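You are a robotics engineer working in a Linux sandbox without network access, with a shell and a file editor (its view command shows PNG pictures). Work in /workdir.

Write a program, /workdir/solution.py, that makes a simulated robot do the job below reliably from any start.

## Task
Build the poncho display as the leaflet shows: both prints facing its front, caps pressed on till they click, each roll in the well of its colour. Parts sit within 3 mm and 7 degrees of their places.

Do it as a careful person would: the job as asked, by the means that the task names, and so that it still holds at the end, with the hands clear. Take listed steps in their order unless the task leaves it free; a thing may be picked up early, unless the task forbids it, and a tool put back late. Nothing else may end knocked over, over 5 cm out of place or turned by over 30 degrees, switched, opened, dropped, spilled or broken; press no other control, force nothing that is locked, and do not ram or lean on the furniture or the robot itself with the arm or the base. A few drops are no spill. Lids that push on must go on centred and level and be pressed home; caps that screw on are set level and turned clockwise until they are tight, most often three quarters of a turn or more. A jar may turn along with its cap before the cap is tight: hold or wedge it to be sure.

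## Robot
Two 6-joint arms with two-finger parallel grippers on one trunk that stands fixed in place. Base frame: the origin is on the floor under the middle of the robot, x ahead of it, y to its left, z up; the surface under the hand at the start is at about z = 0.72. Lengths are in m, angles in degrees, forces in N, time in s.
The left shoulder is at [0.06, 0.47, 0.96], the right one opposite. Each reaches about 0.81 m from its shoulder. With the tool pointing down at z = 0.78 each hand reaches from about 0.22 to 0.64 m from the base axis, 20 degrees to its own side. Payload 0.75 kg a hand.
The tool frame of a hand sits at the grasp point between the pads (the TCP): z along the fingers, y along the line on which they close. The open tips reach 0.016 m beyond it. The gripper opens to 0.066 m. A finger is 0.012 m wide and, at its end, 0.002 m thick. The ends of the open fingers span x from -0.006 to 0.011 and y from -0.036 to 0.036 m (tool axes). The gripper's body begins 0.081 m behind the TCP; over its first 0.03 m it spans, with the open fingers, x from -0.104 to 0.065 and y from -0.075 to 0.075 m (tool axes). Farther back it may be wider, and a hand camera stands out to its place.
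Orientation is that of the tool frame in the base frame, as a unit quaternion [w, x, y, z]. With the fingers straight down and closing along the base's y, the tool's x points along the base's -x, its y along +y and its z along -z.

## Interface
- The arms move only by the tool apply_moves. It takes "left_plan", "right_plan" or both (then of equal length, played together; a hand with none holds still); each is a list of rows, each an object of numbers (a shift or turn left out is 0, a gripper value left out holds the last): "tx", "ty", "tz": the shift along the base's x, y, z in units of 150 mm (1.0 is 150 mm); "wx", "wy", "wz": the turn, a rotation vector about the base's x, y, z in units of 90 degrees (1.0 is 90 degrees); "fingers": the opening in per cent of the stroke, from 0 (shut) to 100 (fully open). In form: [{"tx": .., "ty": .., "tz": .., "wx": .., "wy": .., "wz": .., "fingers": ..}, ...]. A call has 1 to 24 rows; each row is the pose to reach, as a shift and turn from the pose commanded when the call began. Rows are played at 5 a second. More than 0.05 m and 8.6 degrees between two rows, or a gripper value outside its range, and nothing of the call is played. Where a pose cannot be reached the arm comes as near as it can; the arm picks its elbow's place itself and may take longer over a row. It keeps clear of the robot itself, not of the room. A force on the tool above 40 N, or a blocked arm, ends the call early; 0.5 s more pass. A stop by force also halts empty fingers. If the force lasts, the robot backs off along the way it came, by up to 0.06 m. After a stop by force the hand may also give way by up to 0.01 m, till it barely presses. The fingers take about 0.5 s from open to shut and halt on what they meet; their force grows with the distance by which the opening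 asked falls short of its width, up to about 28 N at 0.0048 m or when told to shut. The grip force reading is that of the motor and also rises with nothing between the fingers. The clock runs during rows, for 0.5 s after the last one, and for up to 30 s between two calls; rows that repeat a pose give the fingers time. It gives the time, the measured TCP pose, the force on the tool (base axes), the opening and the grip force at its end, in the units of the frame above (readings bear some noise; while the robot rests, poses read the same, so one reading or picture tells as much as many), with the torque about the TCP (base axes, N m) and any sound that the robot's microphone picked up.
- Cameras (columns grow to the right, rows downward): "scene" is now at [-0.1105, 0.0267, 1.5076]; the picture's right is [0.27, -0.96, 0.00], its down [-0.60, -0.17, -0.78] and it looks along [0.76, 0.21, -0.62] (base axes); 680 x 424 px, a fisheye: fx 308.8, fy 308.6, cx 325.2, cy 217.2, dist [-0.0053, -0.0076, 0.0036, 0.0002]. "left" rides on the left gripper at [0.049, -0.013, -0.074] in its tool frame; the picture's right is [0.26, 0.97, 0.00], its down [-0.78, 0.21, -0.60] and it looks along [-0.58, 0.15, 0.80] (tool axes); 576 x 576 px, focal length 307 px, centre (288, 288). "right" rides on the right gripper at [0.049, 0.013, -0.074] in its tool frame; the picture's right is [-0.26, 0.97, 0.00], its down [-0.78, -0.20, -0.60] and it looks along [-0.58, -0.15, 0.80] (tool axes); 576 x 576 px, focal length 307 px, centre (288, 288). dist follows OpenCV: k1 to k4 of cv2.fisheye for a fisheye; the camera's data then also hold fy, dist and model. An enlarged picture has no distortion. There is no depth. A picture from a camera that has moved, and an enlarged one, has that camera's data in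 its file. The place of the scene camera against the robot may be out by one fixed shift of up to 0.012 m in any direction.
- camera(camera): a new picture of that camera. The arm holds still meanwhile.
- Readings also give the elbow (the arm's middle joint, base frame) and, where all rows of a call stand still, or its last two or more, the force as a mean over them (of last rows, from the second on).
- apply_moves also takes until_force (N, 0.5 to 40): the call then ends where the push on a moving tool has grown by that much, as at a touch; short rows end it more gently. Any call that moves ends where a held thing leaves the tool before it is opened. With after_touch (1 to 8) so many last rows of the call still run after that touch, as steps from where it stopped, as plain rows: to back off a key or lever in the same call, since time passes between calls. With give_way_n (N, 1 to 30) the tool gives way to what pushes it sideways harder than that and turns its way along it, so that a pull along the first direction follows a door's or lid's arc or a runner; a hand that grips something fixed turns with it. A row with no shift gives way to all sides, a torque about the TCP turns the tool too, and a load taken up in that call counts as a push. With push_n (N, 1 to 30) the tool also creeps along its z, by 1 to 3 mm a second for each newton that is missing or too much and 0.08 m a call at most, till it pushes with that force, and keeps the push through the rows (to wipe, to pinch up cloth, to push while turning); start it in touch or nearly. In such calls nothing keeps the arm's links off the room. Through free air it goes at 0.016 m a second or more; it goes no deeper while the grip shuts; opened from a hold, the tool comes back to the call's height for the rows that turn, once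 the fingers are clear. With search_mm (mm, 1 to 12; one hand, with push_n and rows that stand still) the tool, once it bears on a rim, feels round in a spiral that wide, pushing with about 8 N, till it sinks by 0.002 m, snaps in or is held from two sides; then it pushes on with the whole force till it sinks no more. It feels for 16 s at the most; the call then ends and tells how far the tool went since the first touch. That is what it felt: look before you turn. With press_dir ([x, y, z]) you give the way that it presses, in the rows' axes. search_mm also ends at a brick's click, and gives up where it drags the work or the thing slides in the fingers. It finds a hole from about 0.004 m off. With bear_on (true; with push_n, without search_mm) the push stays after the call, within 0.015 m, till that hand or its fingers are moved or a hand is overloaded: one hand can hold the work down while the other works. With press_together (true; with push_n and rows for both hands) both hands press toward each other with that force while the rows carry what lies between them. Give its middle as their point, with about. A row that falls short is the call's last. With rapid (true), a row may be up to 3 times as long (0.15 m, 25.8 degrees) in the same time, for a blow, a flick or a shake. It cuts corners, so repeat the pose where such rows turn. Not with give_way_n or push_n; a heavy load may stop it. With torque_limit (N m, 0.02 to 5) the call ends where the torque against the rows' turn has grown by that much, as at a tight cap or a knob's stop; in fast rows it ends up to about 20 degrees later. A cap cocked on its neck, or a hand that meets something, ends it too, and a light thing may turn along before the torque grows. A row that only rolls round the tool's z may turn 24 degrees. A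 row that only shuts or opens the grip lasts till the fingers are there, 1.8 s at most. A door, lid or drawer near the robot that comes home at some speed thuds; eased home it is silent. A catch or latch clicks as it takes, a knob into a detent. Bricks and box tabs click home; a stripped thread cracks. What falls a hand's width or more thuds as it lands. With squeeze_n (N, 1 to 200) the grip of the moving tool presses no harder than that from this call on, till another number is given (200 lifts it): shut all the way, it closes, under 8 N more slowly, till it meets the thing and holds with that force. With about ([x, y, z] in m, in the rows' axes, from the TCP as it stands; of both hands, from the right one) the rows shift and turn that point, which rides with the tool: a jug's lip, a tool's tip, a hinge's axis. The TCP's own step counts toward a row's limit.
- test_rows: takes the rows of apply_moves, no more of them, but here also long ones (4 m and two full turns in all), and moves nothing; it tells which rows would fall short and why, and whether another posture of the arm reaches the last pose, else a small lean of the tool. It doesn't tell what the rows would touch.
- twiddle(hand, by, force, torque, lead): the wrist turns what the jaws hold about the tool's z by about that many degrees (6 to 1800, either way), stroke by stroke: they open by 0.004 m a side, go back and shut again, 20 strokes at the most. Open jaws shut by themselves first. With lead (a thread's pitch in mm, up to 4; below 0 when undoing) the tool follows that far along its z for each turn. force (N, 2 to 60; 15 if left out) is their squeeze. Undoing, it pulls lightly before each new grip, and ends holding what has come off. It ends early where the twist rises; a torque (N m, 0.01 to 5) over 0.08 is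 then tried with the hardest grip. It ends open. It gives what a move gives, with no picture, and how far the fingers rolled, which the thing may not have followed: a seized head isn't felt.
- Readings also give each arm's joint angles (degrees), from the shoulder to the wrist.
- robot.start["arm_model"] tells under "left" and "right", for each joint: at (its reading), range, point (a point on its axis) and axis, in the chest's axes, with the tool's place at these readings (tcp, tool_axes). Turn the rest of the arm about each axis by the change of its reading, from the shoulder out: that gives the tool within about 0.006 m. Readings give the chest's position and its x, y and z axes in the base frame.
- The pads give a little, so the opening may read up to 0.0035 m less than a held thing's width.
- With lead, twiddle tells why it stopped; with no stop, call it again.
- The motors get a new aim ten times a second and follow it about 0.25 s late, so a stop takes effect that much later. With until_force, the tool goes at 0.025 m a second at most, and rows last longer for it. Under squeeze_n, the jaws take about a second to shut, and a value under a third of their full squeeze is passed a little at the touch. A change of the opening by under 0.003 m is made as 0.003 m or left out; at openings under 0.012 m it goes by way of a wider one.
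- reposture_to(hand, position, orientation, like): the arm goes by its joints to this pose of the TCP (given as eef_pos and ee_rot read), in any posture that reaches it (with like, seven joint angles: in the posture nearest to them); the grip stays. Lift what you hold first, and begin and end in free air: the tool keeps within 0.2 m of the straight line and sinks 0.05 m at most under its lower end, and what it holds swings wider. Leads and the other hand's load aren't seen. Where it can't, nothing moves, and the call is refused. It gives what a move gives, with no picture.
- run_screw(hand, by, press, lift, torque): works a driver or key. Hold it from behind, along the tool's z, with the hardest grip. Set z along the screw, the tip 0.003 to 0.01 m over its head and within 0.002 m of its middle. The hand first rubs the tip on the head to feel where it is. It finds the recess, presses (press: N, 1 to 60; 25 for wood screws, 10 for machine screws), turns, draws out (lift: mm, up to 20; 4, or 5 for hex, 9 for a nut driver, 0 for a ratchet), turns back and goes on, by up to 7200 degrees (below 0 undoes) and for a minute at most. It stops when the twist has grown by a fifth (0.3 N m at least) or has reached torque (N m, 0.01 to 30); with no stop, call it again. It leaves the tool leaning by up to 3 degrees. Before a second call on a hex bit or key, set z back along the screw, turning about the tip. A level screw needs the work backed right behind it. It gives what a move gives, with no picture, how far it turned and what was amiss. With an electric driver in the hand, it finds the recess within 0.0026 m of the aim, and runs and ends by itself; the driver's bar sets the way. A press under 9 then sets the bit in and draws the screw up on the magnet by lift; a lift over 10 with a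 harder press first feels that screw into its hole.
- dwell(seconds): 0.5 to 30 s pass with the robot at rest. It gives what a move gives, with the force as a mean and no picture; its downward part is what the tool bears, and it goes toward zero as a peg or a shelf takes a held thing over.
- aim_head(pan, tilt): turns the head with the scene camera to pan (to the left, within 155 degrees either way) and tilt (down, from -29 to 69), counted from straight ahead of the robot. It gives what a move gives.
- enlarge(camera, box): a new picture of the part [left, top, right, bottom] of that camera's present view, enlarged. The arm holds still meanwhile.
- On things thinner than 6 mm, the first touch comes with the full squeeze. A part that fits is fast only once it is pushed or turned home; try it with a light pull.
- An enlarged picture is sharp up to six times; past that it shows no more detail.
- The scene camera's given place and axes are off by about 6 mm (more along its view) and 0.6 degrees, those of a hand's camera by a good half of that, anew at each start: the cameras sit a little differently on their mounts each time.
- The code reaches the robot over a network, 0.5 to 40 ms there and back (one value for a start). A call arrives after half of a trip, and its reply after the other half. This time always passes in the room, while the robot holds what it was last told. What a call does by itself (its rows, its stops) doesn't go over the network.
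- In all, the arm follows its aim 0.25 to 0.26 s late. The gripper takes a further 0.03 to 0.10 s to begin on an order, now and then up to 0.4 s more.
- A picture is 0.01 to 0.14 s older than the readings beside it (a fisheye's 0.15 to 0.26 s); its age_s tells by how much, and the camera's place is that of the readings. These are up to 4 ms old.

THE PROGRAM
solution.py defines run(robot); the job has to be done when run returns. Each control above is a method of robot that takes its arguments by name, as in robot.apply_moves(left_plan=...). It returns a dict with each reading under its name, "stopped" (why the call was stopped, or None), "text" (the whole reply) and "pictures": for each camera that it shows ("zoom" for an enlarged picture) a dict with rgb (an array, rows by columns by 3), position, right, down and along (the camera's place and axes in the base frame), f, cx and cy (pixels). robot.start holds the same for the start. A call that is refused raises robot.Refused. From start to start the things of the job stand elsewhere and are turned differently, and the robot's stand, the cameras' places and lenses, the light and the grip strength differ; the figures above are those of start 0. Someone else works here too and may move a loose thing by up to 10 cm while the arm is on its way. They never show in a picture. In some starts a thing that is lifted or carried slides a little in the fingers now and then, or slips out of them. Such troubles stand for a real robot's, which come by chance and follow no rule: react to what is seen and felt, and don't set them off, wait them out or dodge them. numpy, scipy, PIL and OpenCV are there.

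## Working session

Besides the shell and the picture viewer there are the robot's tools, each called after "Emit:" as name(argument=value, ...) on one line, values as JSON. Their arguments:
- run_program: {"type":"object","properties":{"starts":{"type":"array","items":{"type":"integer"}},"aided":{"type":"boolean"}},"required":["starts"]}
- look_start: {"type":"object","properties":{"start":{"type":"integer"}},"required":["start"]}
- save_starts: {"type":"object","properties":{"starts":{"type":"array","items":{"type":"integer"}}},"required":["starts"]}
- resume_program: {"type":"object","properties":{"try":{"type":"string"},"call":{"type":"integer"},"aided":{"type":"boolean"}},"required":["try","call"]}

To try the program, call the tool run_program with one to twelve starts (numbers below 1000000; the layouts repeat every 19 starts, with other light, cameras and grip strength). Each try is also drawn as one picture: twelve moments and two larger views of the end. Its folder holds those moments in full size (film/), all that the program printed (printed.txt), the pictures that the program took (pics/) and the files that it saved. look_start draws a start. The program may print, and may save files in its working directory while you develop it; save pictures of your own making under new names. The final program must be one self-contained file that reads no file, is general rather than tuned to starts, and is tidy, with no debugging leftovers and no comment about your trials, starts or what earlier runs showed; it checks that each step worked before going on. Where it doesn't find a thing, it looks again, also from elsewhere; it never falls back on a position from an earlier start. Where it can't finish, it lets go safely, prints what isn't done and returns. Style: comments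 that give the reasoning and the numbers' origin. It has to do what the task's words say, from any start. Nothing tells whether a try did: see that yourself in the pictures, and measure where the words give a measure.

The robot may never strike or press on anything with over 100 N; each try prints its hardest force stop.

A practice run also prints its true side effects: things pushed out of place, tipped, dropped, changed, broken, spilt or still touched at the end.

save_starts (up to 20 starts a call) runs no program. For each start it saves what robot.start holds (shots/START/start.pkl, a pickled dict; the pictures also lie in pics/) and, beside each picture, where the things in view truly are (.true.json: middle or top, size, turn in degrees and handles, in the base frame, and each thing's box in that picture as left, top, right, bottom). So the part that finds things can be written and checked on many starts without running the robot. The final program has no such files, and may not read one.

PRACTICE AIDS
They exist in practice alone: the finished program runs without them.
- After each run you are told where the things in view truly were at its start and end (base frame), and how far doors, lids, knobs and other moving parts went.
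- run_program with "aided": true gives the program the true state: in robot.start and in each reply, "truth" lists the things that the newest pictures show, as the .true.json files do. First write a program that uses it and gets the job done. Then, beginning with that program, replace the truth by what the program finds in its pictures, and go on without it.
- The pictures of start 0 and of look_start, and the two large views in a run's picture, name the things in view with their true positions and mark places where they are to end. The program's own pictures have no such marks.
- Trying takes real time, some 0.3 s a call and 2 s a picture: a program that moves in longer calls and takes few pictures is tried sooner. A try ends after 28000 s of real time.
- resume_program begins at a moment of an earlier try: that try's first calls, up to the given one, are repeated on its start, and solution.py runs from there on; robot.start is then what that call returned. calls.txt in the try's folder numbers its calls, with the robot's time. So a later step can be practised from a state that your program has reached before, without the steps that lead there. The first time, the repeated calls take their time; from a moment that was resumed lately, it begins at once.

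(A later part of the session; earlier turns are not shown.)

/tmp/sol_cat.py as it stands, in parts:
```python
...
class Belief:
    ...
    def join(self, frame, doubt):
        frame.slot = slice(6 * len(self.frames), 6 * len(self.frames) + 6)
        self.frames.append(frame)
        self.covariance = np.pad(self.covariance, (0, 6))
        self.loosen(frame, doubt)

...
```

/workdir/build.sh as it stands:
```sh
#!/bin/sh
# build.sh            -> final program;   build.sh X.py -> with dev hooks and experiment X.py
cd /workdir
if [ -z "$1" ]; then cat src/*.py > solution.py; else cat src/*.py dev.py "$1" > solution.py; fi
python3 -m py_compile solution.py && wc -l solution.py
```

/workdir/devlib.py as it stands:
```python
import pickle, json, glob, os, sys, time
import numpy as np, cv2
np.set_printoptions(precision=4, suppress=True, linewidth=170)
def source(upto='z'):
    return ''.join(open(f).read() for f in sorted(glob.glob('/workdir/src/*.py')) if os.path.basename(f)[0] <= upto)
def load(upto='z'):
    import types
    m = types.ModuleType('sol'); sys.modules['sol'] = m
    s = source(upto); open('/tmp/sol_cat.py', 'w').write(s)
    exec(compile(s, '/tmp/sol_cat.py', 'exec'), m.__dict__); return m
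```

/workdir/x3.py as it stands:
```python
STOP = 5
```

```bash
cd /workdir && : > x3.py && ./build.sh && cp -r src src_030 && cp solution.py final_030.py && (python3 dry.py 0 1 2 3 4 5 6 7 8 9 > /tmp/dryA.txt 2>&1 & python3 dry.py 10 11 12 13 14 15 16 17 18 > /tmp/dryB.txt 2>&1; wait); tail -15 /tmp/dryA.txt; tail -15 /tmp/dryB.txt
```

```text
2677 solution.py
2 sim 681s cpu 28s slide50->(0.428,0.001) pos:R1[x0 z130 l60] pos:R0[x0 z110 l25] sig:R1[x-22 z120 l22] cap:R6[x3 z22 l40] cap:R1[x0 z20 l10] str:R7[x0 z33 l0]s str:R2[x0 z33 l44r] yel:L6[x0 z55 l0]r yel:R2[x0 z64 l40r] ora:L7[x0 z55 l0]r ora:R3[x-3 z67 l52r] red:L5[x0 z55 l31]r red:R1[x0 z55 l40] gre:L2[x0 z64 l40] blu:L3[x0 z64 l49] pur:L0[x0 z55 l67]
The display is built.
3 sim 742s cpu 33s slide38->(0.473,0.019) pos:R4[x0 z130 l60] pos:R0[x0 z110 l25] sig:R6[x-22 z120 l0]s sig:R0[x-45 z120 l33r] cap:R8[x2 z19 l0]r cap:L3[x1 z22 l30] cap:R1[x1 z20 l10] str:R10[x27 z33 l11]s str:R1[x-53 z33 l55r] slide30->(0.443,0.020) yel:L8[x0 z55 l22r]r yel:R4[x0 z64 l49r] ora:L7[x0 z55 l22]r ora:R3[x1 z67 l52r] red:L5[x0 z55 l22]r red:R1[x0 z55 l31] gre:L3[x0 z64 l40] blu:L3[x0 z64 l49] pur:L1[x0 z55 l67]
The display is built.
4 sim 632s cpu 19s slide69->(0.483,-0.007) pos:R5[x0 z70 l37]r pos:L0[x0 z90 l49] pos:R0[x0 z50 l49] sig:R4[x68 z120 l55r] cap:R10[x-2 z22 l30]r cap:L2[x-0 z21 l20] cap:R2[x-0 z21 l20] str:R4[x0 z33 l22r] pur:L4[x0 z55 l22]r pur:R0[x0 z55 l31] blu:L3[x0 z64 l40] gre:L2[x-3 z69 l35] yel:L3[x0 z64 l31] ora:L3[x-2 z61 l22] red:L1[x0 z64 l67]
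The display is built.
5 sim 573s cpu 19s pos:R4[x0 z50 l49]r pos:L0[x0 z50 l49] pos:R0[x0 z90 l25] sig:R2[x45 z120 l44r] cap:R7[x0 z20 l10]r cap:L1[x-0 z20 l10] cap:R1[x0 z20 l10] str:R2[x27 z33 l0] pur:L3[x0 z64 l58r] blu:L2[x-3 z69 l35] gre:L3[x0 z64 l31] yel:L3[x2 z61 l22] ora:L4[x-2 z61 l22] red:L1[x0 z55 l67]
The display is built.
6 sim 682s cpu 29s slide76->(0.430,-0.000) pos:R1[x0 z130 l60] pos:R0[x0 z110 l25] sig:R1[x-22 z120 l22] cap:R5[x-7 z19 l40r] cap:R1[x0 z20 l10] str:R7[x0 z33 l0]s str:R2[x0 z33 l44r] yel:L6[x0 z55 l0]r yel:R2[x0 z64 l40r] ora:L7[x0 z55 l0]r ora:R3[x-3 z67 l52r] red:L5[x0 z55 l31]r red:R1[x0 z55 l40] gre:L2[x0 z64 l40] blu:L3[x0 z64 l49] pur:L0[x0 z55 l67]
The display is built.
7 sim 616s cpu 21s slide71->(0.430,0.073) pos:R4[x0 z50 l49]r pos:L0[x0 z50 l49] pos:R0[x0 z110 l25] sig:R4[x68 z120 l44r] cap:R6[x2 z19 l0]r cap:L1[x-1 z20 l10] cap:R2[x-0 z21 l20] str:L3[x0 z33 l0] pur:L0[x0 z55 l31] blu:L3[x-2 z61 l22] gre:L3[x-2 z61 l22] yel:L3[x-2 z61 l22] ora:L3[x-4 z67 l52] red:L1[x0 z55 l67]
The display is built.
8 sim 636s cpu 20s slide61->(0.490,-0.000) pos:R4[x0 z90 l49]r pos:L0[x0 z50 l49] pos:R0[x0 z110 l25] sig:R4[x68 z120 l66r] cap:R11[x2 z19 l0]r cap:L6[x-2 z22 l40] cap:R2[x0 z21 l20] str:L4[x0 z33 l22r] pur:L4[x0 z55 l22]r pur:R0[x0 z55 l31] blu:L3[x0 z64 l40] gre:L2[x-3 z69 l35] yel:L3[x0 z64 l31] ora:L3[x-2 z61 l22] red:L0[x0 z55 l67]
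The display is built.
9 sim 586s cpu 19s pos:R4[x0 z50 l49]r pos:L0[x0 z50 l49] pos:R0[x0 z90 l25] sig:R3[x45 z120 l44r] cap:R7[x-1 z20 l10]r cap:L2[x-1 z20 l10] cap:R1[x-0 z21 l20] str:L2[x-27 z33 l0] pur:L1[x0 z55 l58r] blu:L2[x-3 z69 l35] gre:L3[x0 z64 l31] yel:L3[x-2 z61 l22] ora:L4[x-2 z61 l22] red:L1[x0 z55 l67]
11 sim 710s cpu 30s slide28->(0.475,-0.003) pos:R2[x0 z130 l60] pos:R0[x0 z90 l25] sig:R4[x-22 z120 l22r] cap:R12[x1 z19 l0]r cap:L7[x5 z19 l40r] cap:R1[x1 z20 l10] str:R8[x0 z33 l0]s str:R1[x-53 z33 l55r] slide30->(0.445,-0.003) yel:L7[x0 z55 l0]r yel:R3[x0 z64 l40r] ora:L7[x0 z55 l31]r ora:R3[x-2 z67 l52r] red:L5[x0 z55 l22]r red:R1[x0 z55 l67] gre:L4[x0 z64 l40] blu:L3[x0 z64 l49] pur:L1[x0 z55 l67]
The display is built.
12 sim 616s cpu 20s slide117->(0.431,-0.017) pos:R4[x0 z50 l49]r pos:L0[x0 z90 l25] pos:R0[x0 z50 l49] sig:R2[x45 z120 l44r] cap:R8[x4 z19 l10r]r cap:L1[x1 z20 l10] cap:R1[x1 z20 l10] str:R3[x27 z33 l0] pur:L3[x0 z55 l49r] blu:L2[x-3 z69 l35] gre:L3[x0 z64 l31] yel:L3[x-2 z61 l22] ora:L3[x-2 z61 l22] red:L1[x0 z55 l67]
The display is built.
13 sim 574s cpu 18s pos:R4[x0 z50 l49]r pos:L0[x0 z50 l49] pos:R0[x0 z90 l25] sig:R2[x45 z120 l44r] cap:R9[x2 z19 l0]r cap:L2[x1 z20 l10] cap:R1[x-1 z20 l10] str:R2[x27 z33 l0] pur:L3[x0 z64 l58r] blu:L2[x-3 z69 l35] gre:L2[x-3 z69 l35] yel:L3[x-2 z61 l22] ora:L3[x-2 z61 l22] red:L1[x0 z55 l67]
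The display is built.
14 sim 747s cpu 32s slide38->(0.529,0.028) pos:R5[x0 z130 l60]r pos:L0[x0 z90 l49] pos:R1[x0 z110 l25] sig:R9[x-45 z120 l11]s sig:R1[x-67 z120 l44r] cap:R9[x1 z19 l0]r cap:L4[x1 z22 l30] cap:R1[x-1 z20 l10] str:L38[x53 z33 l0]s red:L0[x0 z55 l31]r str:L14[x-27 z33 l0]s str:L6[x80 z33 l44] slide30->(0.499,0.028) ora:L13[x0 z55 l12r]r ora:R8[x-0 z76 l70] red:R2[x0 z55 l58] yel:L16[x1 z90 l52] gre:L12[x-2 z93 l22] blu:L5[x-4 z65 l70r] pur:L1[x0 z55 l67]
The display is built.
15 sim 622s cpu 20s slide48->(0.430,-0.001) pos:R4[x0 z50 l49]r pos:L0[x0 z50 l49] pos:R0[x0 z50 l49] sig:R2[x45 z120 l44r] cap:R7[x-2 z19 l10r]r cap:L1[x0 z20 l10] cap:R1[x-1 z20 l10] str:R2[x27 z33 l0] pur:L2[x0 z55 l58r] blu:L2[x-3 z69 l35] gre:L3[x-1 z61 l22] yel:L3[x-2 z61 l22] ora:L4[x-1 z61 l22] red:L1[x0 z55 l67]
The display is built.
16 sim 624s cpu 20s slide63->(0.443,-0.002) pos:R4[x0 z50 l49]r pos:L0[x0 z50 l49] pos:R0[x0 z110 l25] sig:R2[x45 z120 l44r] cap:R10[x2 z19 l0]r cap:L4[x0 z21 l20] cap:R1[x1 z20 l10] str:L3[x-27 z33 l0] pur:L2[x0 z55 l58r] blu:L2[x-3 z69 l35] gre:L3[x0 z64 l31] yel:L3[x-2 z61 l22] ora:L4[x-2 z61 l22] red:L1[x0 z55 l67]
The display is built.
17 sim 673s cpu 29s slide57->(0.432,-0.001) pos:R1[x0 z130 l60] pos:R0[x0 z90 l25] sig:R1[x-45 z120 l22r] cap:R7[x2 z19 l40r] cap:R1[x-1 z20 l10] str:R7[x0 z33 l0]s str:R2[x0 z33 l44r] yel:L6[x0 z55 l0]r yel:R2[x0 z64 l40r] ora:L8[x0 z55 l22]r ora:R3[x2 z67 l52r] red:L5[x0 z55 l0]r red:R1[x0 z55 l31] gre:L3[x-3 z69 l35] blu:L3[x0 z64 l49] pur:L0[x0 z55 l67]
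The display is built.
18 sim 669s cpu 21s slide50->(0.549,-0.076) slide66->(0.483,-0.075) pos:R5[x0 z70 l37]r pos:L0[x0 z90 l49] pos:R0[x0 z70 l60] sig:R3[x68 z120 l55r] cap:R7[x-8 z17 l50r] cap:R1[x1 z20 l10] str:R1[x0 z33 l0] blu:L4[x0 z55 l31]r blu:R0[x0 z55 l22] pur:L5[x0 z55 l12]r pur:R1[x0 z55 l58] gre:L4[x0 z64 l40] yel:L2[x-3 z69 l35] ora:L4[x-2 z61 l22] red:L1[x0 z64 l67]
```

```bash
cd /workdir && grep -c "display is built" /tmp/dryA.txt /tmp/dryB.txt; ls runs | sed 's/.*start//' | sort -n | uniq | tr '\n' ' '
```

```text
/tmp/dryA.txt:10
/tmp/dryB.txt:9
1 2 5 7 9 10 12 13 14 18 19 22 23 24 26 33 35 37 38 40 41 42 44 45 46 49 50 52 55 56 57 59 60 61 63 64 65 68 71 74 75 76 77 79 80 87 88 90 92 94 99 102 103 107 109 113 121 122 125 126 128 130 131 132 133 136 137 147 153 154 157 158 160 161 162 165 166 167 170 185 228 231 232 235 239 240 242 244 245 246 249 253 261 264 265 266 267 269 270 271 273 274 277 278 
```

Emit:
run_program(starts=[280,283,284,285,287,288,289,291,293,296,297,300], aided=false)

```text
start 280: the program ran to its end; ended at 964 s after 591 calls; force stops 0; side effects: none; picture: runs/030_start280/film.png
truly, at the start (base frame, m): display plinth middle [0.567, 0.033, 0.749], turned 70.0 degrees; display sign middle [0.509, -0.172, 0.797], turned -180.0 degrees; shelf strip middle [0.389, 0.048, 0.749], turned -90.0 degrees; grooved post middle [0.584, -0.252, 0.812], turned -180.0 degrees; grooved post middle [0.499, -0.252, 0.812], turned -180.0 degrees; red poncho roll middle [0.404, 0.288, 0.776], turned -90.0 degrees; orange poncho roll middle [0.584, 0.288, 0.776], turned -90.0 degrees; yellow poncho roll middle [0.494, 0.288, 0.776], turned -90.0 degrees; green poncho roll middle [0.403, 0.378, 0.776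], turned -90.0 degrees; blue poncho roll middle [0.583, 0.378, 0.776], turned -90.0 degrees; purple poncho roll middle [0.493, 0.378, 0.776], turned -90.0 degrees; drop cap middle [0.39, -0.221, 0.746], turned -77.0 degrees; drop cap middle [0.39, -0.287, 0.746], turned -46.0 degrees; grey parts board middle [0.504, 0.048, 0.733], turned -90.0 degrees
truly, at the end (base frame, m): display plinth middle [0.501, 0.029, 0.749], turned 90.0 degrees; display sign middle [0.451, 0.029, 0.837], turned 91.0 degrees; shelf strip middle [0.559, 0.03, 0.777], turned 90.0 degrees; grooved post middle [0.451, -0.111, 0.832], turned 90.0 degrees; grooved post middle [0.45, 0.169, 0.832], turned -89.0 degrees; red poncho roll middle [0.514, -0.096, 0.796], turned 165.0 degrees; orange poncho roll middle [0.514, -0.046, 0.796], turned -60.0 degrees; yellow poncho roll middle [0.512, 0.003, 0.796], turned -119.0 degrees; green poncho roll middle [0.514, 0.054, 0.796], turned 120.0 degrees; blue poncho roll middle [0.514, 0.103, 0.796], turned -119.0 degrees; purple poncho roll middle [0.513, 0.154, 0.796], turned -120.0 degrees; drop cap middle [0.45, 0.171, 0.925], turned -167.0 degrees; drop cap middle [0.451, -0.113, 0.924], turned 90.0 degrees
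fit_cap: stopped in row 4 (right hand): the held thing left the tool; the commanded pose is now the measured one
The display is built.

start 283: the program ran to its end; ended at 896 s after 531 calls; force stops 0; side effects: none; picture: runs/030_start283/film.png
truly, at the start (base frame, m): display plinth middle [0.489, -0.006, 0.749], turned 109.0 degrees; display sign middle [0.395, -0.22, 0.797], turned 179.0 degrees; shelf strip middle [0.277, 0.001, 0.749], turned -91.0 degrees; grooved post middle [0.469, -0.301, 0.812], turned 179.0 degrees; grooved post middle [0.384, -0.3, 0.812], turned 179.0 degrees; red poncho roll middle [0.295, 0.241, 0.776], turned -91.0 degrees; orange poncho roll middle [0.475, 0.239, 0.776], turned -91.0 degrees; yellow poncho roll middle [0.385, 0.24, 0.776], turned -91.0 degrees; green poncho roll middle [0.296, 0.331, 0.776], turned -91.0 degrees; blue poncho roll middle [0.476, 0.329, 0.776], turned -91.0 degrees; purple poncho roll middle [0.386, 0.33, 0.776], turned -91.0 degrees; drop cap middle [0.289, -0.253, 0.746], turned -174.0 degrees; drop cap middle [0.269, -0.353, 0.746], turned 30.0 degrees; grey parts board middle [0.392, 0.0, 0.733], turned -91.0 degrees
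truly, at the end (base frame, m): display plinth middle [0.434, -0.008, 0.749], turned 92.0 degrees; display sign middle [0.384, -0.01, 0.837], turned 92.0 degrees; shelf strip middle [0.492, -0.007, 0.777], turned 92.0 degrees; grooved post middle [0.389, -0.15, 0.832], turned 93.0 degrees; grooved post middle [0.38, 0.13, 0.832], turned -89.0 degrees; red poncho roll middle [0.451, -0.132, 0.796], turned -104.0 degrees; orange poncho roll middle [0.448, -0.084, 0.796], turned 151.0 degrees; yellow poncho roll middle [0.447, -0.032, 0.796], turned -89.0 degrees; green poncho roll middle [0.447, 0.016, 0.796], turned -114.0 degrees; blue poncho roll middle [0.444, 0.066, 0.796], turned -90.0 degrees; purple poncho roll middle [0.442, 0.117, 0.796], turned -73.0 degrees; drop cap middle [0.38, 0.132, 0.925], turned -176.0 degrees; drop cap middle [0.389, -0.152, 0.924], turned 140.0 degrees
fit_cap: stopped in row 1 (left hand): the held thing left the tool; the commanded pose is now the measured one
The display is built.

start 284: the program ran to its end; ended at 856 s after 518 calls; force stops 0; side effects: none; picture: runs/030_start284/film.png
truly, at the start (base frame, m): display plinth middle [0.599, -0.077, 0.749], turned -94.0 degrees; display sign middle [0.493, -0.33, 0.797], turned -180.0 degrees; shelf strip middle [0.373, -0.11, 0.749], turned -90.0 degrees; grooved post middle [0.568, -0.41, 0.812], turned -180.0 degrees; grooved post middle [0.483, -0.41, 0.812], turned -180.0 degrees; red poncho roll middle [0.388, 0.13, 0.776], turned -90.0 degrees; orange poncho roll middle [0.568, 0.13, 0.776], turned -90.0 degrees; yellow poncho roll middle [0.478, 0.13, 0.776], turned -90.0 degrees; green poncho roll middle [0.388, 0.22, 0.776],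 turned -90.0 degrees; blue poncho roll middle [0.568, 0.22, 0.776], turned -90.0 degrees; purple poncho roll middle [0.478, 0.22, 0.776], turned -90.0 degrees; drop cap middle [0.388, -0.395, 0.746], turned 90.0 degrees; drop cap middle [0.386, -0.454, 0.746], turned 89.0 degrees; grey parts board middle [0.488, -0.11, 0.733], turned -90.0 degrees
truly, at the end (base frame, m): display plinth middle [0.479, -0.076, 0.749], turned -89.0 degrees; display sign middle [0.529, -0.076, 0.837], turned -89.0 degrees; shelf strip middle [0.421, -0.076, 0.777], turned -89.0 degrees; grooved post middle [0.527, 0.064, 0.832], turned -89.0 degrees; grooved post middle [0.53, -0.216, 0.832], turned 90.0 degrees; red poncho roll middle [0.466, 0.047, 0.796], turned -45.0 degrees; orange poncho roll middle [0.467, -0.002, 0.796], turned -74.0 degrees; yellow poncho roll middle [0.468, -0.051, 0.796], turned -45.0 degrees; green poncho roll middle [0.467, -0.102, 0.796], turned 16.0 degrees; blue poncho roll middle [0.468, -0.151, 0.796], turned -105.0 degrees; purple poncho roll middle [0.468, -0.201, 0.796], turned -74.0 degrees; drop cap middle [0.527, 0.066, 0.925], turned 60.0 degrees; drop cap middle [0.53, -0.217, 0.925], turned 45.0 degrees
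fit_cap: stopped in row 2 (left hand): the held thing left the tool; the commanded pose is now the measured one
The display is built.

start 285: the program ran to its end; ended at 956 s after 551 calls; force stops 0; side effects: none; picture: runs/030_start285/film.png
truly, at the start (base frame, m): display plinth middle [0.493, 0.007, 0.749], turned 82.0 degrees; display sign middle [0.453, -0.233, 0.797], turned 179.0 degrees; shelf strip middle [0.335, -0.012, 0.749], turned -91.0 degrees; grooved post middle [0.527, -0.314, 0.812], turned 179.0 degrees; grooved post middle [0.442, -0.313, 0.812], turned 179.0 degrees; red poncho roll middle [0.353, 0.228, 0.776], turned -91.0 degrees; orange poncho roll middle [0.533, 0.226, 0.776], turned -91.0 degrees; yellow poncho roll middle [0.443, 0.227, 0.776], turned -91.0 degrees; green poncho roll middle [0.355, 0.318, 0.776], turned -91.0 degrees; blue poncho roll middle [0.535, 0.316, 0.776], turned -91.0 degrees; purple poncho roll middle [0.445, 0.317, 0.776], turned -91.0 degrees; drop cap middle [0.347, -0.297, 0.746], turned 89.0 degrees; drop cap middle [0.363, -0.356, 0.746], turned 109.0 degrees; grey parts board middle [0.45, -0.013, 0.733], turned -91.0 degrees
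truly, at the end (base frame, m): display plinth middle [0.445, 0.001, 0.749], turned 89.0 degrees; display sign middle [0.395, 0.001, 0.837], turned 89.0 degrees; shelf strip middle [0.503, 0.0, 0.777], turned 89.0 degrees; grooved post middle [0.393, -0.139, 0.832], turned 89.0 degrees; grooved post middle [0.397, 0.141, 0.832], turned -91.0 degrees; red poncho roll middle [0.455, -0.125, 0.796], turned 13.0 degrees; orange poncho roll middle [0.456, -0.074, 0.796], turned 178.0 degrees; yellow poncho roll middle [0.457, -0.024, 0.796], turned 88.0 degrees; green poncho roll middle [0.458, 0.025, 0.796], turned 119.0 degrees; blue poncho roll middle [0.458, 0.075, 0.796], turned -121.0 degrees; purple poncho roll middle [0.46, 0.126, 0.796], turned -106.0 degrees; drop cap middle [0.397, 0.143, 0.924], turned 60.0 degrees; drop cap middle [0.393, -0.141, 0.925], turned 79.0 degrees
The display is built.

start 287: the program ran to its end; ended at 915 s after 530 calls; force stops 0; side effects: none; picture: runs/030_start287/film.png
truly, at the start (base frame, m): display plinth middle [0.456, 0.043, 0.749], turned 84.0 degrees; display sign middle [0.4, -0.208, 0.797], turned 179.0 degrees; shelf strip middle [0.283, 0.014, 0.749], turned -91.0 degrees; grooved post middle [0.474, -0.289, 0.812], turned 179.0 degrees; grooved post middle [0.389, -0.288, 0.812], turned 179.0 degrees; red poncho roll middle [0.301, 0.254, 0.776], turned -91.0 degrees; orange poncho roll middle [0.481, 0.251, 0.776], turned -91.0 degrees; yellow poncho roll middle [0.391, 0.252, 0.776], turned -91.0 degrees; green poncho roll middle [0.302, 0.344, 0.776], turned -91.0 degrees; blue poncho roll middle [0.482, 0.341, 0.776], turned -91.0 degrees; purple poncho roll middle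 [0.392, 0.342, 0.776], turned -91.0 degrees; drop cap middle [0.307, -0.27, 0.746], turned -47.0 degrees; drop cap middle [0.293, -0.341, 0.746], turned 89.0 degrees; grey parts board middle [0.398, 0.012, 0.733], turned -91.0 degrees
truly, at the end (base frame, m): display plinth middle [0.424, -0.003, 0.749], turned 91.0 degrees; display sign middle [0.374, -0.003, 0.837], turned 91.0 degrees; shelf strip middle [0.482, -0.002, 0.777], turned 91.0 degrees; grooved post middle [0.375, -0.143, 0.832], turned 90.0 degrees; grooved post middle [0.373, 0.137, 0.832], turned -89.0 degrees; red poncho roll middle [0.437, -0.127, 0.796], turned 4.0 degrees; orange poncho roll middle [0.437, -0.077, 0.796], turned 70.0 degrees; yellow poncho roll middle [0.436, -0.028, 0.796], turned 74.0 degrees; green poncho roll middle [0.436, 0.022, 0.796], turned 89.0 degrees; blue poncho roll middle [0.435, 0.071, 0.796], turned -110.0 degrees; purple poncho roll middle [0.436, 0.121, 0.796], turned -75.0 degrees; drop cap middle [0.373, 0.138, 0.925], turned -78.0 degrees; drop cap middle [0.375, -0.145, 0.925], turned -166.0 degrees
fit_sign: the sign has slid in the fingers
The display is built.

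start 288: the program ran to its end; ended at 954 s after 565 calls; force stops 0; side effects: none; picture: runs/030_start288/film.png
truly, at the start (base frame, m): display plinth middle [0.487, 0.055, 0.749], turned 75.0 degrees; display sign middle [0.452, -0.18, 0.797], turned 178.0 degrees; shelf strip middle [0.339, 0.043, 0.749], turned -92.0 degrees; grooved post middle [0.525, -0.263, 0.812], turned 178.0 degrees; grooved post middle [0.44, -0.26, 0.812], turned 178.0 degrees; red poncho roll middle [0.362, 0.283, 0.776], turned -92.0 degrees; orange poncho roll middle [0.542, 0.277, 0.776], turned -92.0 degrees; yellow poncho roll middle [0.452, 0.28, 0.776], turned -92.0 degrees; green poncho roll middle [0.365, 0.373, 0.776], turned -92.0 degrees; blue poncho roll middle [0.545, 0.367, 0.776], turned -92.0 degrees; purple poncho roll middle [0.455, 0.37, 0.776], turned -92.0 degrees; drop cap middle [0.365, -0.218, 0.746], turned -81.0 degrees; drop cap middle [0.343, -0.312, 0.746], turned 88.0 degrees; grey parts board middle [0.454, 0.04, 0.733], turned -92.0 degrees
truly, at the end (base frame, m): display plinth middle [0.448, 0.018, 0.749], turned 88.0 degrees; display sign middle [0.399, 0.019, 0.837], turned 88.0 degrees; shelf strip middle [0.507, 0.016, 0.777], turned 88.0 degrees; grooved post middle [0.393, -0.121, 0.832], turned 88.0 degrees; grooved post middle [0.404, 0.159, 0.832], turned -92.0 degrees; red poncho roll middle [0.455, -0.107, 0.796], turned -34.0 degrees; orange poncho roll middle [0.458, -0.057, 0.796], turned -124.0 degrees; yellow poncho roll middle [0.46, -0.007, 0.796], turned 71.0 degrees; green poncho roll middle [0.46, 0.042, 0.796], turned 116.0 degrees; blue poncho roll middle [0.464, 0.092, 0.796], turned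 -124.0 degrees; purple poncho roll middle [0.465, 0.141, 0.796], turned -109.0 degrees; drop cap middle [0.404, 0.161, 0.924], turned -16.0 degrees; drop cap middle [0.393, -0.123, 0.925], turned 11.0 degrees
The display is built.

start 289: the program ran to its end; ended at 790 s after 492 calls; force stops 0; side effects: none; picture: runs/030_start289/film.png
truly, at the start (base frame, m): display plinth middle [0.543, -0.041, 0.749], turned -90.0 degrees; display sign middle [0.499, -0.262, 0.797], turned -180.0 degrees; shelf strip middle [0.378, -0.042, 0.749], turned -90.0 degrees; grooved post middle [0.575, -0.341, 0.812], turned -180.0 degrees; grooved post middle [0.49, -0.342, 0.812], turned -180.0 degrees; red poncho roll middle [0.392, 0.198, 0.776], turned -90.0 degrees; orange poncho roll middle [0.572, 0.199, 0.776], turned -90.0 degrees; yellow poncho roll middle [0.482, 0.198, 0.776], turned -90.0 degrees; green poncho roll middle [0.391, 0.288, 0.776], turned -90.0 degrees; blue poncho roll middle [0.571, 0.289, 0.776], turned -90.0 degrees; purple poncho roll middle [0.481, 0.288, 0.776], turned -90.0 degrees; drop cap middle [0.395, -0.327, 0.746], turned 90.0 degrees; drop cap middle [0.395, -0.397, 0.746], turned 90.0 degrees; grey parts board middle [0.493, -0.042, 0.733], turned -90.0 degrees
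truly, at the end (base frame, m): display plinth middle [0.49, -0.013, 0.749], turned -89.0 degrees; display sign middle [0.54, -0.011, 0.837], turned -89.0 degrees; shelf strip middle [0.432, -0.012, 0.777], turned -89.0 degrees; grooved post middle [0.539, 0.128, 0.832], turned -89.0 degrees; grooved post middle [0.542, -0.152, 0.832], turned 91.0 degrees; red poncho roll middle [0.477, 0.111, 0.796], turned 152.0 degrees; orange poncho roll middle [0.478, 0.061, 0.796], turned -74.0 degrees; yellow poncho roll middle [0.477, 0.012, 0.796], turned -59.0 degrees; green poncho roll middle [0.479, -0.039, 0.796], turned 2.0 degrees; blue poncho roll middle [0.48, -0.088, 0.796], turned -73.0 degrees; purple poncho roll middle [0.481, -0.138, 0.796], turned -99.0 degrees; drop cap middle [0.539, 0.13, 0.924], turned 122.0 degrees; drop cap middle [0.542, -0.154, 0.924], turned 18.0 degrees
The display is built.

start 291: the program ran to its end; ended at 826 s after 489 calls; force stops 0; side effects: none; picture: runs/030_start291/film.png
truly, at the start (base frame, m): display plinth middle [0.496, 0.037, 0.749], turned 104.0 degrees; display sign middle [0.405, -0.21, 0.797], turned -180.0 degrees; shelf strip middle [0.285, 0.01, 0.749], turned -90.0 degrees; grooved post middle [0.48, -0.29, 0.812], turned -180.0 degrees; grooved post middle [0.395, -0.29, 0.812], turned -180.0 degrees; red poncho roll middle [0.3, 0.25, 0.776], turned -90.0 degrees; orange poncho roll middle [0.48, 0.25, 0.776], turned -90.0 degrees; yellow poncho roll middle [0.39, 0.25, 0.776], turned -90.0 degrees; green poncho roll middle [0.3, 0.34, 0.776], turned -90.0 degrees; blue poncho roll middle [0.48, 0.34, 0.776], turned -90.0 degrees; purple poncho roll middle [0.39,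 0.34, 0.776], turned -90.0 degrees; drop cap middle [0.3, -0.275, 0.746], turned 90.0 degrees; drop cap middle [0.3, -0.345, 0.746], turned 90.0 degrees; grey parts board middle [0.4, 0.01, 0.733], turned -90.0 degrees
truly, at the end (base frame, m): display plinth middle [0.44, -0.005, 0.749], turned 91.0 degrees; display sign middle [0.389, -0.006, 0.837], turned 91.0 degrees; shelf strip middle [0.497, -0.003, 0.777], turned 91.0 degrees; grooved post middle [0.393, -0.146, 0.832], turned 91.0 degrees; grooved post middle [0.387, 0.134, 0.832], turned -89.0 degrees; red poncho roll middle [0.455, -0.13, 0.796], turned -29.0 degrees; orange poncho roll middle [0.454, -0.079, 0.796], turned -133.0 degrees; yellow poncho roll middle [0.453, -0.031, 0.796], turned 138.0 degrees; green poncho roll middle [0.451, 0.021, 0.796], turned 77.0 degrees; blue poncho roll middle [0.45, 0.069, 0.796], turned 67.0 degrees; purple poncho roll middle [0.449, 0.12, 0.796], turned -73.0 degrees; drop cap middle [0.387, 0.136, 0.924], turned 93.0 degrees; drop cap middle [0.392, -0.147, 0.925], turned 18.0 degrees
fit_cap: stopped in row 1 (right hand): the held thing left the tool; the commanded pose is now the measured one
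The display is built.

start 293: the program ran to its end; ended at 802 s after 482 calls; force stops 0; side effects: none; picture: runs/030_start293/film.png
truly, at the start (base frame, m): display plinth middle [0.55, 0.01, 0.749], turned -90.0 degrees; display sign middle [0.505, -0.21, 0.797], turned -180.0 degrees; shelf strip middle [0.385, 0.01, 0.749], turned -90.0 degrees; grooved post middle [0.58, -0.29, 0.812], turned 180.0 degrees; grooved post middle [0.495, -0.29, 0.812], turned 180.0 degrees; red poncho roll middle [0.4, 0.25, 0.776], turned -90.0 degrees; orange poncho roll middle [0.58, 0.25, 0.776], turned -90.0 degrees; yellow poncho roll middle [0.49, 0.25, 0.776], turned -90.0 degrees; green poncho roll middle [0.4, 0.34, 0.776], turned -90.0 degrees; blue poncho roll middle [0.58, 0.34, 0.776], turned -90.0 degrees; purple poncho roll middle [0.49, 0.34, 0.776], turned -90.0 degrees; drop cap middle [0.4, -0.275, 0.746], turned 90.0 degrees; drop cap middle [0.41, -0.348, 0.746], turned -33.0 degrees; grey parts board middle [0.5, 0.01, 0.733], turned -90.0 degrees
truly, at the end (base frame, m): display plinth middle [0.499, 0.003, 0.749], turned -90.0 degrees; display sign middle [0.549, 0.003, 0.837], turned -90.0 degrees; shelf strip middle [0.441, 0.003, 0.777], turned -90.0 degrees; grooved post middle [0.55, 0.143, 0.832], turned -90.0 degrees; grooved post middle [0.548, -0.138, 0.832], turned 90.0 degrees; red poncho roll middle [0.488, 0.127, 0.796], turned 150.0 degrees; orange poncho roll middle [0.488, 0.077, 0.796], turned -60.0 degrees; yellow poncho roll middle [0.488, 0.028, 0.796], turned -45.0 degrees; green poncho roll middle [0.488, -0.023, 0.796], turned 0.0 degrees; blue poncho roll middle [0.488, -0.073, 0.796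], turned -75.0 degrees; purple poncho roll middle [0.487, -0.121, 0.796], turned -104.0 degrees; drop cap middle [0.55, 0.145, 0.924], turned 18.0 degrees; drop cap middle [0.548, -0.14, 0.924], turned -62.0 degrees
The display is built.

start 296: the program ran to its end; ended at 928 s after 555 calls; force stops 0; side effects: none; picture: runs/030_start296/film.png
truly, at the start (base frame, m): display plinth middle [0.479, 0.024, 0.749], turned 73.0 degrees; display sign middle [0.453, -0.218, 0.797], turned 179.0 degrees; shelf strip middle [0.335, 0.003, 0.749], turned -91.0 degrees; grooved post middle [0.527, -0.299, 0.812], turned 179.0 degrees; grooved post middle [0.442, -0.298, 0.812], turned 179.0 degrees; red poncho roll middle [0.353, 0.243, 0.776], turned -91.0 degrees; orange poncho roll middle [0.533, 0.241, 0.776], turned -91.0 degrees; yellow poncho roll middle [0.443, 0.242, 0.776], turned -91.0 degrees; green poncho roll middle [0.354, 0.333, 0.776], turned -91.0 degrees; blue poncho roll middle [0.534, 0.331, 0.776], turned -91.0 degrees; purple poncho roll middle [0.444, 0.332, 0.776], turned -91.0 degrees; drop cap middle [0.35, -0.256, 0.746], turned 104.0 degrees; drop cap middle [0.347, -0.352, 0.746], turned 89.0 degrees; grey parts board middle [0.45, 0.002, 0.733], turned -91.0 degrees
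truly, at the end (base frame, m): display plinth middle [0.444, -0.004, 0.749], turned 89.0 degrees; display sign middle [0.395, -0.003, 0.837], turned 89.0 degrees; shelf strip middle [0.503, -0.004, 0.777], turned 89.0 degrees; grooved post middle [0.393, -0.143, 0.832], turned 89.0 degrees; grooved post middle [0.396, 0.136, 0.832], turned -91.0 degrees; red poncho roll middle [0.455, -0.129, 0.796], turned -16.0 degrees; orange poncho roll middle [0.456, -0.078, 0.796], turned -178.0 degrees; yellow poncho roll middle [0.456, -0.028, 0.796], turned -21.0 degrees; green poncho roll middle [0.456, 0.021, 0.796], turned 122.0 degrees; blue poncho roll middle [0.457, 0.071, 0.796], turned -121.0 degrees; purple poncho roll middle [0.458, 0.121, 0.796], turned -106.0 degrees; drop cap middle [0.396, 0.138, 0.924], turned -91.0 degrees; drop cap middle [0.393, -0.145, 0.925], turned -60.0 degrees
The display is built.

start 297: the program ran to its end; ended at 786 s after 476 calls; force stops 0; side effects: none; picture: runs/030_start297/film.png
truly, at the start (base frame, m): display plinth middle [0.548, -0.01, 0.749], turned -88.0 degrees; display sign middle [0.45, -0.272, 0.797], turned -179.0 degrees; shelf strip middle [0.327, -0.054, 0.749], turned -89.0 degrees; grooved post middle [0.526, -0.351, 0.812], turned -179.0 degrees; grooved post middle [0.441, -0.352, 0.812], turned -179.0 degrees; red poncho roll middle [0.339, 0.187, 0.776], turned -89.0 degrees; orange poncho roll middle [0.519, 0.189, 0.776], turned -89.0 degrees; yellow poncho roll middle [0.429, 0.188, 0.776], turned -89.0 degrees; green poncho roll middle [0.337, 0.277, 0.776], turned -89.0 degrees; blue poncho roll middle [0.517, 0.279, 0.776], turned -89.0 degrees; purple poncho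 roll middle [0.427, 0.278, 0.776], turned -89.0 degrees; drop cap middle [0.329, -0.342, 0.746], turned -7.0 degrees; drop cap middle [0.347, -0.408, 0.746], turned 91.0 degrees; grey parts board middle [0.442, -0.052, 0.733], turned -89.0 degrees; poncho display leaflet middle [0.774, -0.109, 0.853], turned -92.0 degrees
truly, at the end (base frame, m): display plinth middle [0.435, -0.019, 0.749], turned -91.0 degrees; display sign middle [0.485, -0.019, 0.837], turned -91.0 degrees; shelf strip middle [0.377, -0.018, 0.777], turned -91.0 degrees; grooved post middle [0.486, 0.121, 0.832], turned -91.0 degrees; grooved post middle [0.483, -0.16, 0.832], turned 89.0 degrees; red poncho roll middle [0.425, 0.106, 0.796], turned -30.0 degrees; orange poncho roll middle [0.425, 0.056, 0.796], turned -76.0 degrees; yellow poncho roll middle [0.423, 0.006, 0.796], turned -46.0 degrees; green poncho roll middle [0.423, -0.044, 0.796], turned 0.0 degrees; blue poncho roll middle [0.423, -0.095, 0.796], turned -46.0 degrees; purple poncho roll middle [0.423, -0.145, 0.796], turned -46.0 degrees; drop cap middle [0.487, 0.123, 0.925], turned 23.0 degrees; drop cap middle [0.483, -0.162, 0.925], turned 30.0 degrees
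The display is built.

start 300: the program ran to its end; ended at 846 s after 506 calls; force stops 0; side effects: none; picture: runs/030_start300/film.png
truly, at the start (base frame, m): display plinth middle [0.46, -0.039, 0.749], turned -87.0 degrees; display sign middle [0.397, -0.237, 0.797], turned -180.0 degrees; shelf strip middle [0.275, -0.018, 0.749], turned -90.0 degrees; grooved post middle [0.473, -0.317, 0.812], turned -180.0 degrees; grooved post middle [0.388, -0.318, 0.812], turned -180.0 degrees; red poncho roll middle [0.288, 0.222, 0.776], turned -90.0 degrees; orange poncho roll middle [0.468, 0.223, 0.776], turned -90.0 degrees; yellow poncho roll middle [0.378, 0.222, 0.776], turned -90.0 degrees; green poncho roll middle [0.287, 0.312, 0.776], turned -90.0 degrees; blue poncho roll middle [0.467, 0.313, 0.776], turned -90.0 degrees; purple poncho roll middle [0.377, 0.312, 0.776], turned -90.0 degrees; drop cap middle [0.283, -0.293, 0.746], turned 131.0 degrees; drop cap middle [0.293, -0.373, 0.746], turned 90.0 degrees; grey parts board middle [0.39, -0.017, 0.733], turned -90.0 degrees
truly, at the end (base frame, m): display plinth middle [0.425, -0.002, 0.749], turned -88.0 degrees; display sign middle [0.476, 0.001, 0.837], turned -88.0 degrees; shelf strip middle [0.368, -0.003, 0.777], turned -88.0 degrees; grooved post middle [0.471, 0.14, 0.832], turned -88.0 degrees; grooved post middle [0.48, -0.14, 0.832], turned 93.0 degrees; red poncho roll middle [0.41, 0.121, 0.796], turned -12.0 degrees; orange poncho roll middle [0.412, 0.071, 0.796], turned 20.0 degrees; yellow poncho roll middle [0.414, 0.022, 0.796], turned 152.0 degrees; green poncho roll middle [0.415, -0.029, 0.796], turned 19.0 degrees; blue poncho roll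 middle [0.417, -0.078, 0.796], turned -12.0 degrees; purple poncho roll middle [0.418, -0.129, 0.796], turned -28.0 degrees; drop cap middle [0.47, 0.141, 0.925], turned 148.0 degrees; drop cap middle [0.48, -0.142, 0.924], turned -70.0 degrees
fit_post: the post has slid in the fingers
The display is built.
```

```bash
cd /workdir && sed -n 1,60p ck.py && ls runs/030_start280 && cat runs/030_start280/printed.txt
```

```text
"""load a checkpoint into the current source"""
from devlib import *
S=load('z'); globals().update({k:v for k,v in S.__dict__.items() if not k.startswith('__')})
class _R:
    class Refused(Exception): pass
def ck(run,step):
    path=glob.glob(f'/workdir/runs/{run}/ck_*_step{step}.pkl')[0]
    class U(pickle.Unpickler):
        def persistent_load(s,p): return _R() if p[0]=='robot' else S.__dict__[p[1]]
    j=U(open(path,'rb')).load()[0]; j.planner.__dict__.setdefault('tried',[]); return j
def desc(g): return f"x{g[0,3]*1e3:.0f} z{g[2,3]*1e3:.0f} l{np.degrees(np.arccos(np.clip(-g[2,2],-1,1))):.0f} h{np.degrees(np.arctan2(g[1,2],g[0,2])):.0f}{'r' if g[2,0]>1e-6 else ''}"
def table(j,arm,part,berth,grips):
    seated=berth.seats[:,None]@grips
    stages=np.stack([seated,seated@shift(z=-BACK),berth.lifted()[:,None]@grips])
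    joints,span=joints_for(arm.hand,stages); st=strain(joints,span).max(0)
    obs=j.planner.obstacles(but=part)
    gap=np.min([arm_gaps(arm.hand,s.reshape(-1,6),part.shape.opening,obs).reshape(st.shape) for s in joints],0)
    return st,gap,span.max(0),joints
calls.txt
film
film.png
pics
printed.txt
solution.py
fit_cap: stopped in row 4 (right hand): the held thing left the tool; the commanded pose is now the measured one
The display is built.
```

View /workdir/runs/030_start280/film.png

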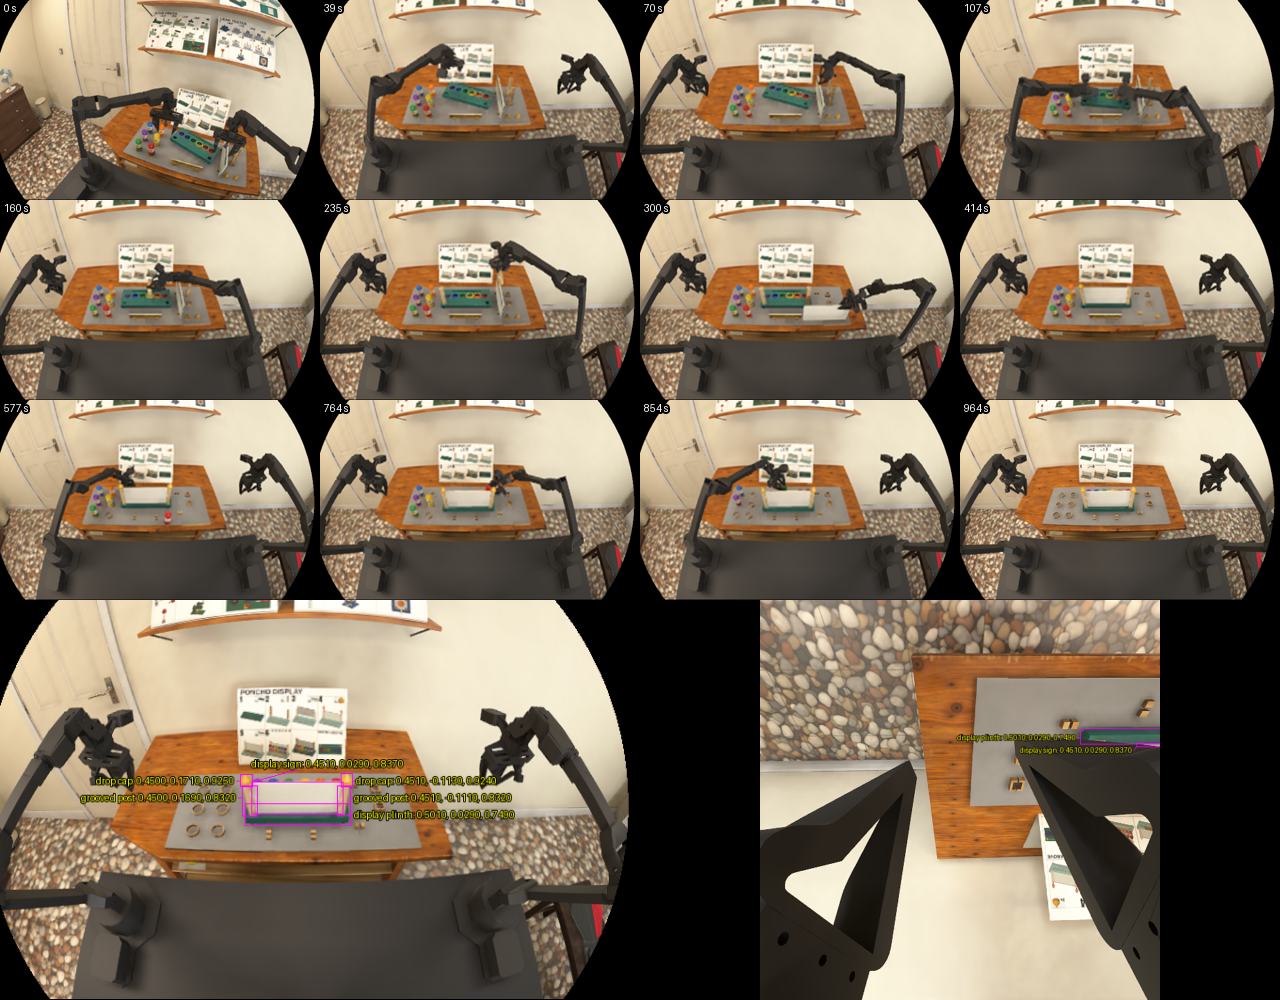

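```bash
cd /workdir && cat > /tmp/chk30.py <<'E'
import numpy as np
D={
280:[(.501,.029,.749,90),(.451,.029,.837,91),(.559,.03,.777,90),(.451,-.111,.832,90),(.45,.169,.832,-89),(.514,-.096),(.514,-.046),(.512,.003),(.514,.054),(.514,.103),(.513,.154),(.45,.171,.925),(.451,-.113,.924)],
283:[(.434,-.008,.749,92),(.384,-.01,.837,92),(.492,-.007,.777,92),(.389,-.15,.832,93),(.38,.13,.832,-89),(.451,-.132),(.448,-.084),(.447,-.032),(.447,.016),(.444,.066),(.442,.117),(.38,.132,.925),(.389,-.152,.924)],
284:[(.479,-.076,.749,-89),(.529,-.076,.837,-89),(.421,-.076,.777,-89),(.527,.064,.832,-89),(.53,-.216,.832,90),(.466,.047),(.467,-.002),(.468,-.051),(.467,-.102),(.468,-.151),(.468,-.201),(.527,.066,.925),(.53,-.217,.925)],
285:[(.445,.001,.749,89),(.395,.001,.837,89),(.503,0,.777,89),(.393,-.139,.832,89),(.397,.141,.832,-91),(.455,-.125),(.456,-.074),(.457,-.024),(.458,.025),(.458,.075),(.46,.126),(.397,.143,.924),(.393,-.141,.925)],
287:[(.424,-.003,.749,91),(.374,-.003,.837,91),(.482,-.002,.777,91),(.375,-.143,.832,90),(.373,.137,.832,-89),(.437,-.127),(.437,-.077),(.436,-.028),(.436,.022),(.435,.071),(.436,.121),(.373,.138,.925),(.375,-.145,.925)],
288:[(.448,.018,.749,88),(.399,.019,.837,88),(.507,.016,.777,88),(.393,-.121,.832,88),(.404,.159,.832,-92),(.455,-.107),(.458,-.057),(.46,-.007),(.46,.042),(.464,.092),(.465,.141),(.404,.161,.924),(.393,-.123,.925)],
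289:[(.49,-.013,.749,-89),(.54,-.011,.837,-89),(.432,-.012,.777,-89),(.539,.128,.832,-89),(.542,-.152,.832,91),(.477,.111),(.478,.061),(.477,.012),(.479,-.039),(.48,-.088),(.481,-.138),(.539,.13,.924),(.542,-.154,.924)],
291:[(.44,-.005,.749,91),(.389,-.006,.837,91),(.497,-.003,.777,91),(.393,-.146,.832,91),(.387,.134,.832,-89),(.455,-.13),(.454,-.079),(.453,-.031),(.451,.021),(.45,.069),(.449,.12),(.387,.136,.924),(.392,-.147,.925)],
293:[(.499,.003,.749,-90),(.549,.003,.837,-90),(.441,.003,.777,-90),(.55,.143,.832,-90),(.548,-.138,.832,90),(.488,.127),(.488,.077),(.488,.028),(.488,-.023),(.488,-.073),(.487,-.121),(.55,.145,.924),(.548,-.14,.924)],
296:[(.444,-.004,.749,89),(.395,-.003,.837,89),(.503,-.004,.777,89),(.393,-.143,.832,89),(.396,.136,.832,-91),(.455,-.129),(.456,-.078),(.456,-.028),(.456,.021),(.457,.071),(.458,.121),(.396,.138,.924),(.393,-.145,.925)],
297:[(.435,-.019,.749,-91),(.485,-.019,.837,-91),(.377,-.018,.777,-91),(.486,.121,.832,-91),(.483,-.16,.832,89),(.425,.106),(.425,.056),(.423,.006),(.423,-.044),(.423,-.095),(.423,-.145),(.487,.123,.925),(.483,-.162,.925)],
300:[(.425,-.002,.749,-88),(.476,.001,.837,-88),(.368,-.003,.777,-88),(.471,.14,.832,-88),(.48,-.14,.832,93),(.41,.121),(.412,.071),(.414,.022),(.415,-.029),(.417,-.078),(.418,-.129),(.47,.141,.925),(.48,-.142,.924)],
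}
nom=[(0,.05),(0,-.058),(-.14,.05),(.14,.05)]+[(-.125+.05*i,-.012) for i in range(6)]
for s,d in D.items():
    p=np.array(d[0][:2]); a,b=np.array(d[3][:2]),np.array(d[4][:2]); v=b-a; th=np.arctan2(v[1],v[0])
    R=np.array([[np.cos(th),-np.sin(th)],[np.sin(th),np.cos(th)]])
    loc=[R.T@(np.array(q[:2])-p) for q in d[1:]]
    e=[np.linalg.norm(l-n)*1e3 for l,n in zip(loc,nom)]
    print(s,round(np.degrees(th),1),d[0][3],' '.join(f'{x:.1f}' for x in e),'caps',[np.round(l*1e3,1).tolist() for l in loc[10:]])
E
python3 /tmp/chk30.py; head -5 runs/030_start280/calls.txt; for d in runs/030_*; do echo $d $(grep -ci click $d/calls.txt) $(grep -ci thud $d/calls.txt) $(grep -ci crack $d/calls.txt); done
```

```text
280 90.2 90 0.2 0.8 0.5 0.5 0.6 0.7 1.5 1.1 1.6 0.4 caps [[142.2, 50.5], [-141.8, 50.5]]
283 91.8 92 0.4 0.9 0.7 0.6 1.1 1.5 0.6 2.3 1.4 0.3 caps [[141.7, 49.5], [-142.5, 49.6]]
284 -89.4 -89 0.5 0.6 0.7 0.7 1.9 1.2 1.3 0.9 0.2 0.4 caps [[-141.5, 49.5], [141.5, 49.5]]
285 89.2 89 0.7 0.2 0.7 0.7 0.9 0.2 0.4 1.0 0.8 1.2 caps [[141.3, 50.0], [-142.7, 50.0]]
287 90.4 91 0.4 0.6 0.4 0.4 0.9 1.0 0.2 0.2 1.2 1.4 caps [[141.4, 50.0], [-141.6, 50.0]]
288 87.8 88 1.4 1.1 1.2 1.0 0.4 1.0 1.1 1.1 1.2 1.4 caps [[141.2, 49.6], [-143.1, 49.4]]
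289 -89.4 -89 1.5 1.6 0.7 0.7 0.9 1.2 0.7 1.1 1.2 1.7 caps [[-142.5, 50.5], [141.5, 50.5]]
291 91.2 91 1.0 1.2 0.0 0.1 0.4 0.8 1.3 0.9 1.3 0.4 caps [[142.1, 50.0], [-140.9, 51.0]]
293 -90.4 -90 0.4 0.4 0.4 0.6 1.1 1.2 0.8 1.6 1.9 1.3 caps [[-142.4, 50.0], [142.6, 50.0]]
296 89.4 89 1.1 1.2 0.7 0.7 0.4 1.4 1.2 0.3 0.2 0.7 caps [[141.5, 49.5], [-141.5, 49.5]]
297 -90.6 -91 0.5 0.4 0.7 0.7 0.7 1.2 0.3 0.3 1.4 1.8 caps [[-142.5, 50.5], [142.5, 49.5]]
300 -88.2 -88 1.7 1.3 0.7 0.6 1.8 2.1 1.9 2.0 1.7 1.9 caps [[-141.5, 49.6], [141.7, 50.5]]
1 1.5 s reposture_to
2 3.3 s reposture_to
3 4.5 s aim_head
4 4.5 s camera
5 4.6 s enlarge
runs/030_start280 0 0 0
runs/030_start283 0 0 0
runs/030_start284 0 0 0
runs/030_start285 0 0 0
runs/030_start287 0 0 0
runs/030_start288 0 0 0
runs/030_start289 0 0 0
runs/030_start291 0 0 0
runs/030_start293 0 0 0
runs/030_start296 0 0 0
runs/030_start297 0 0 0
runs/030_start300 0 0 0
```

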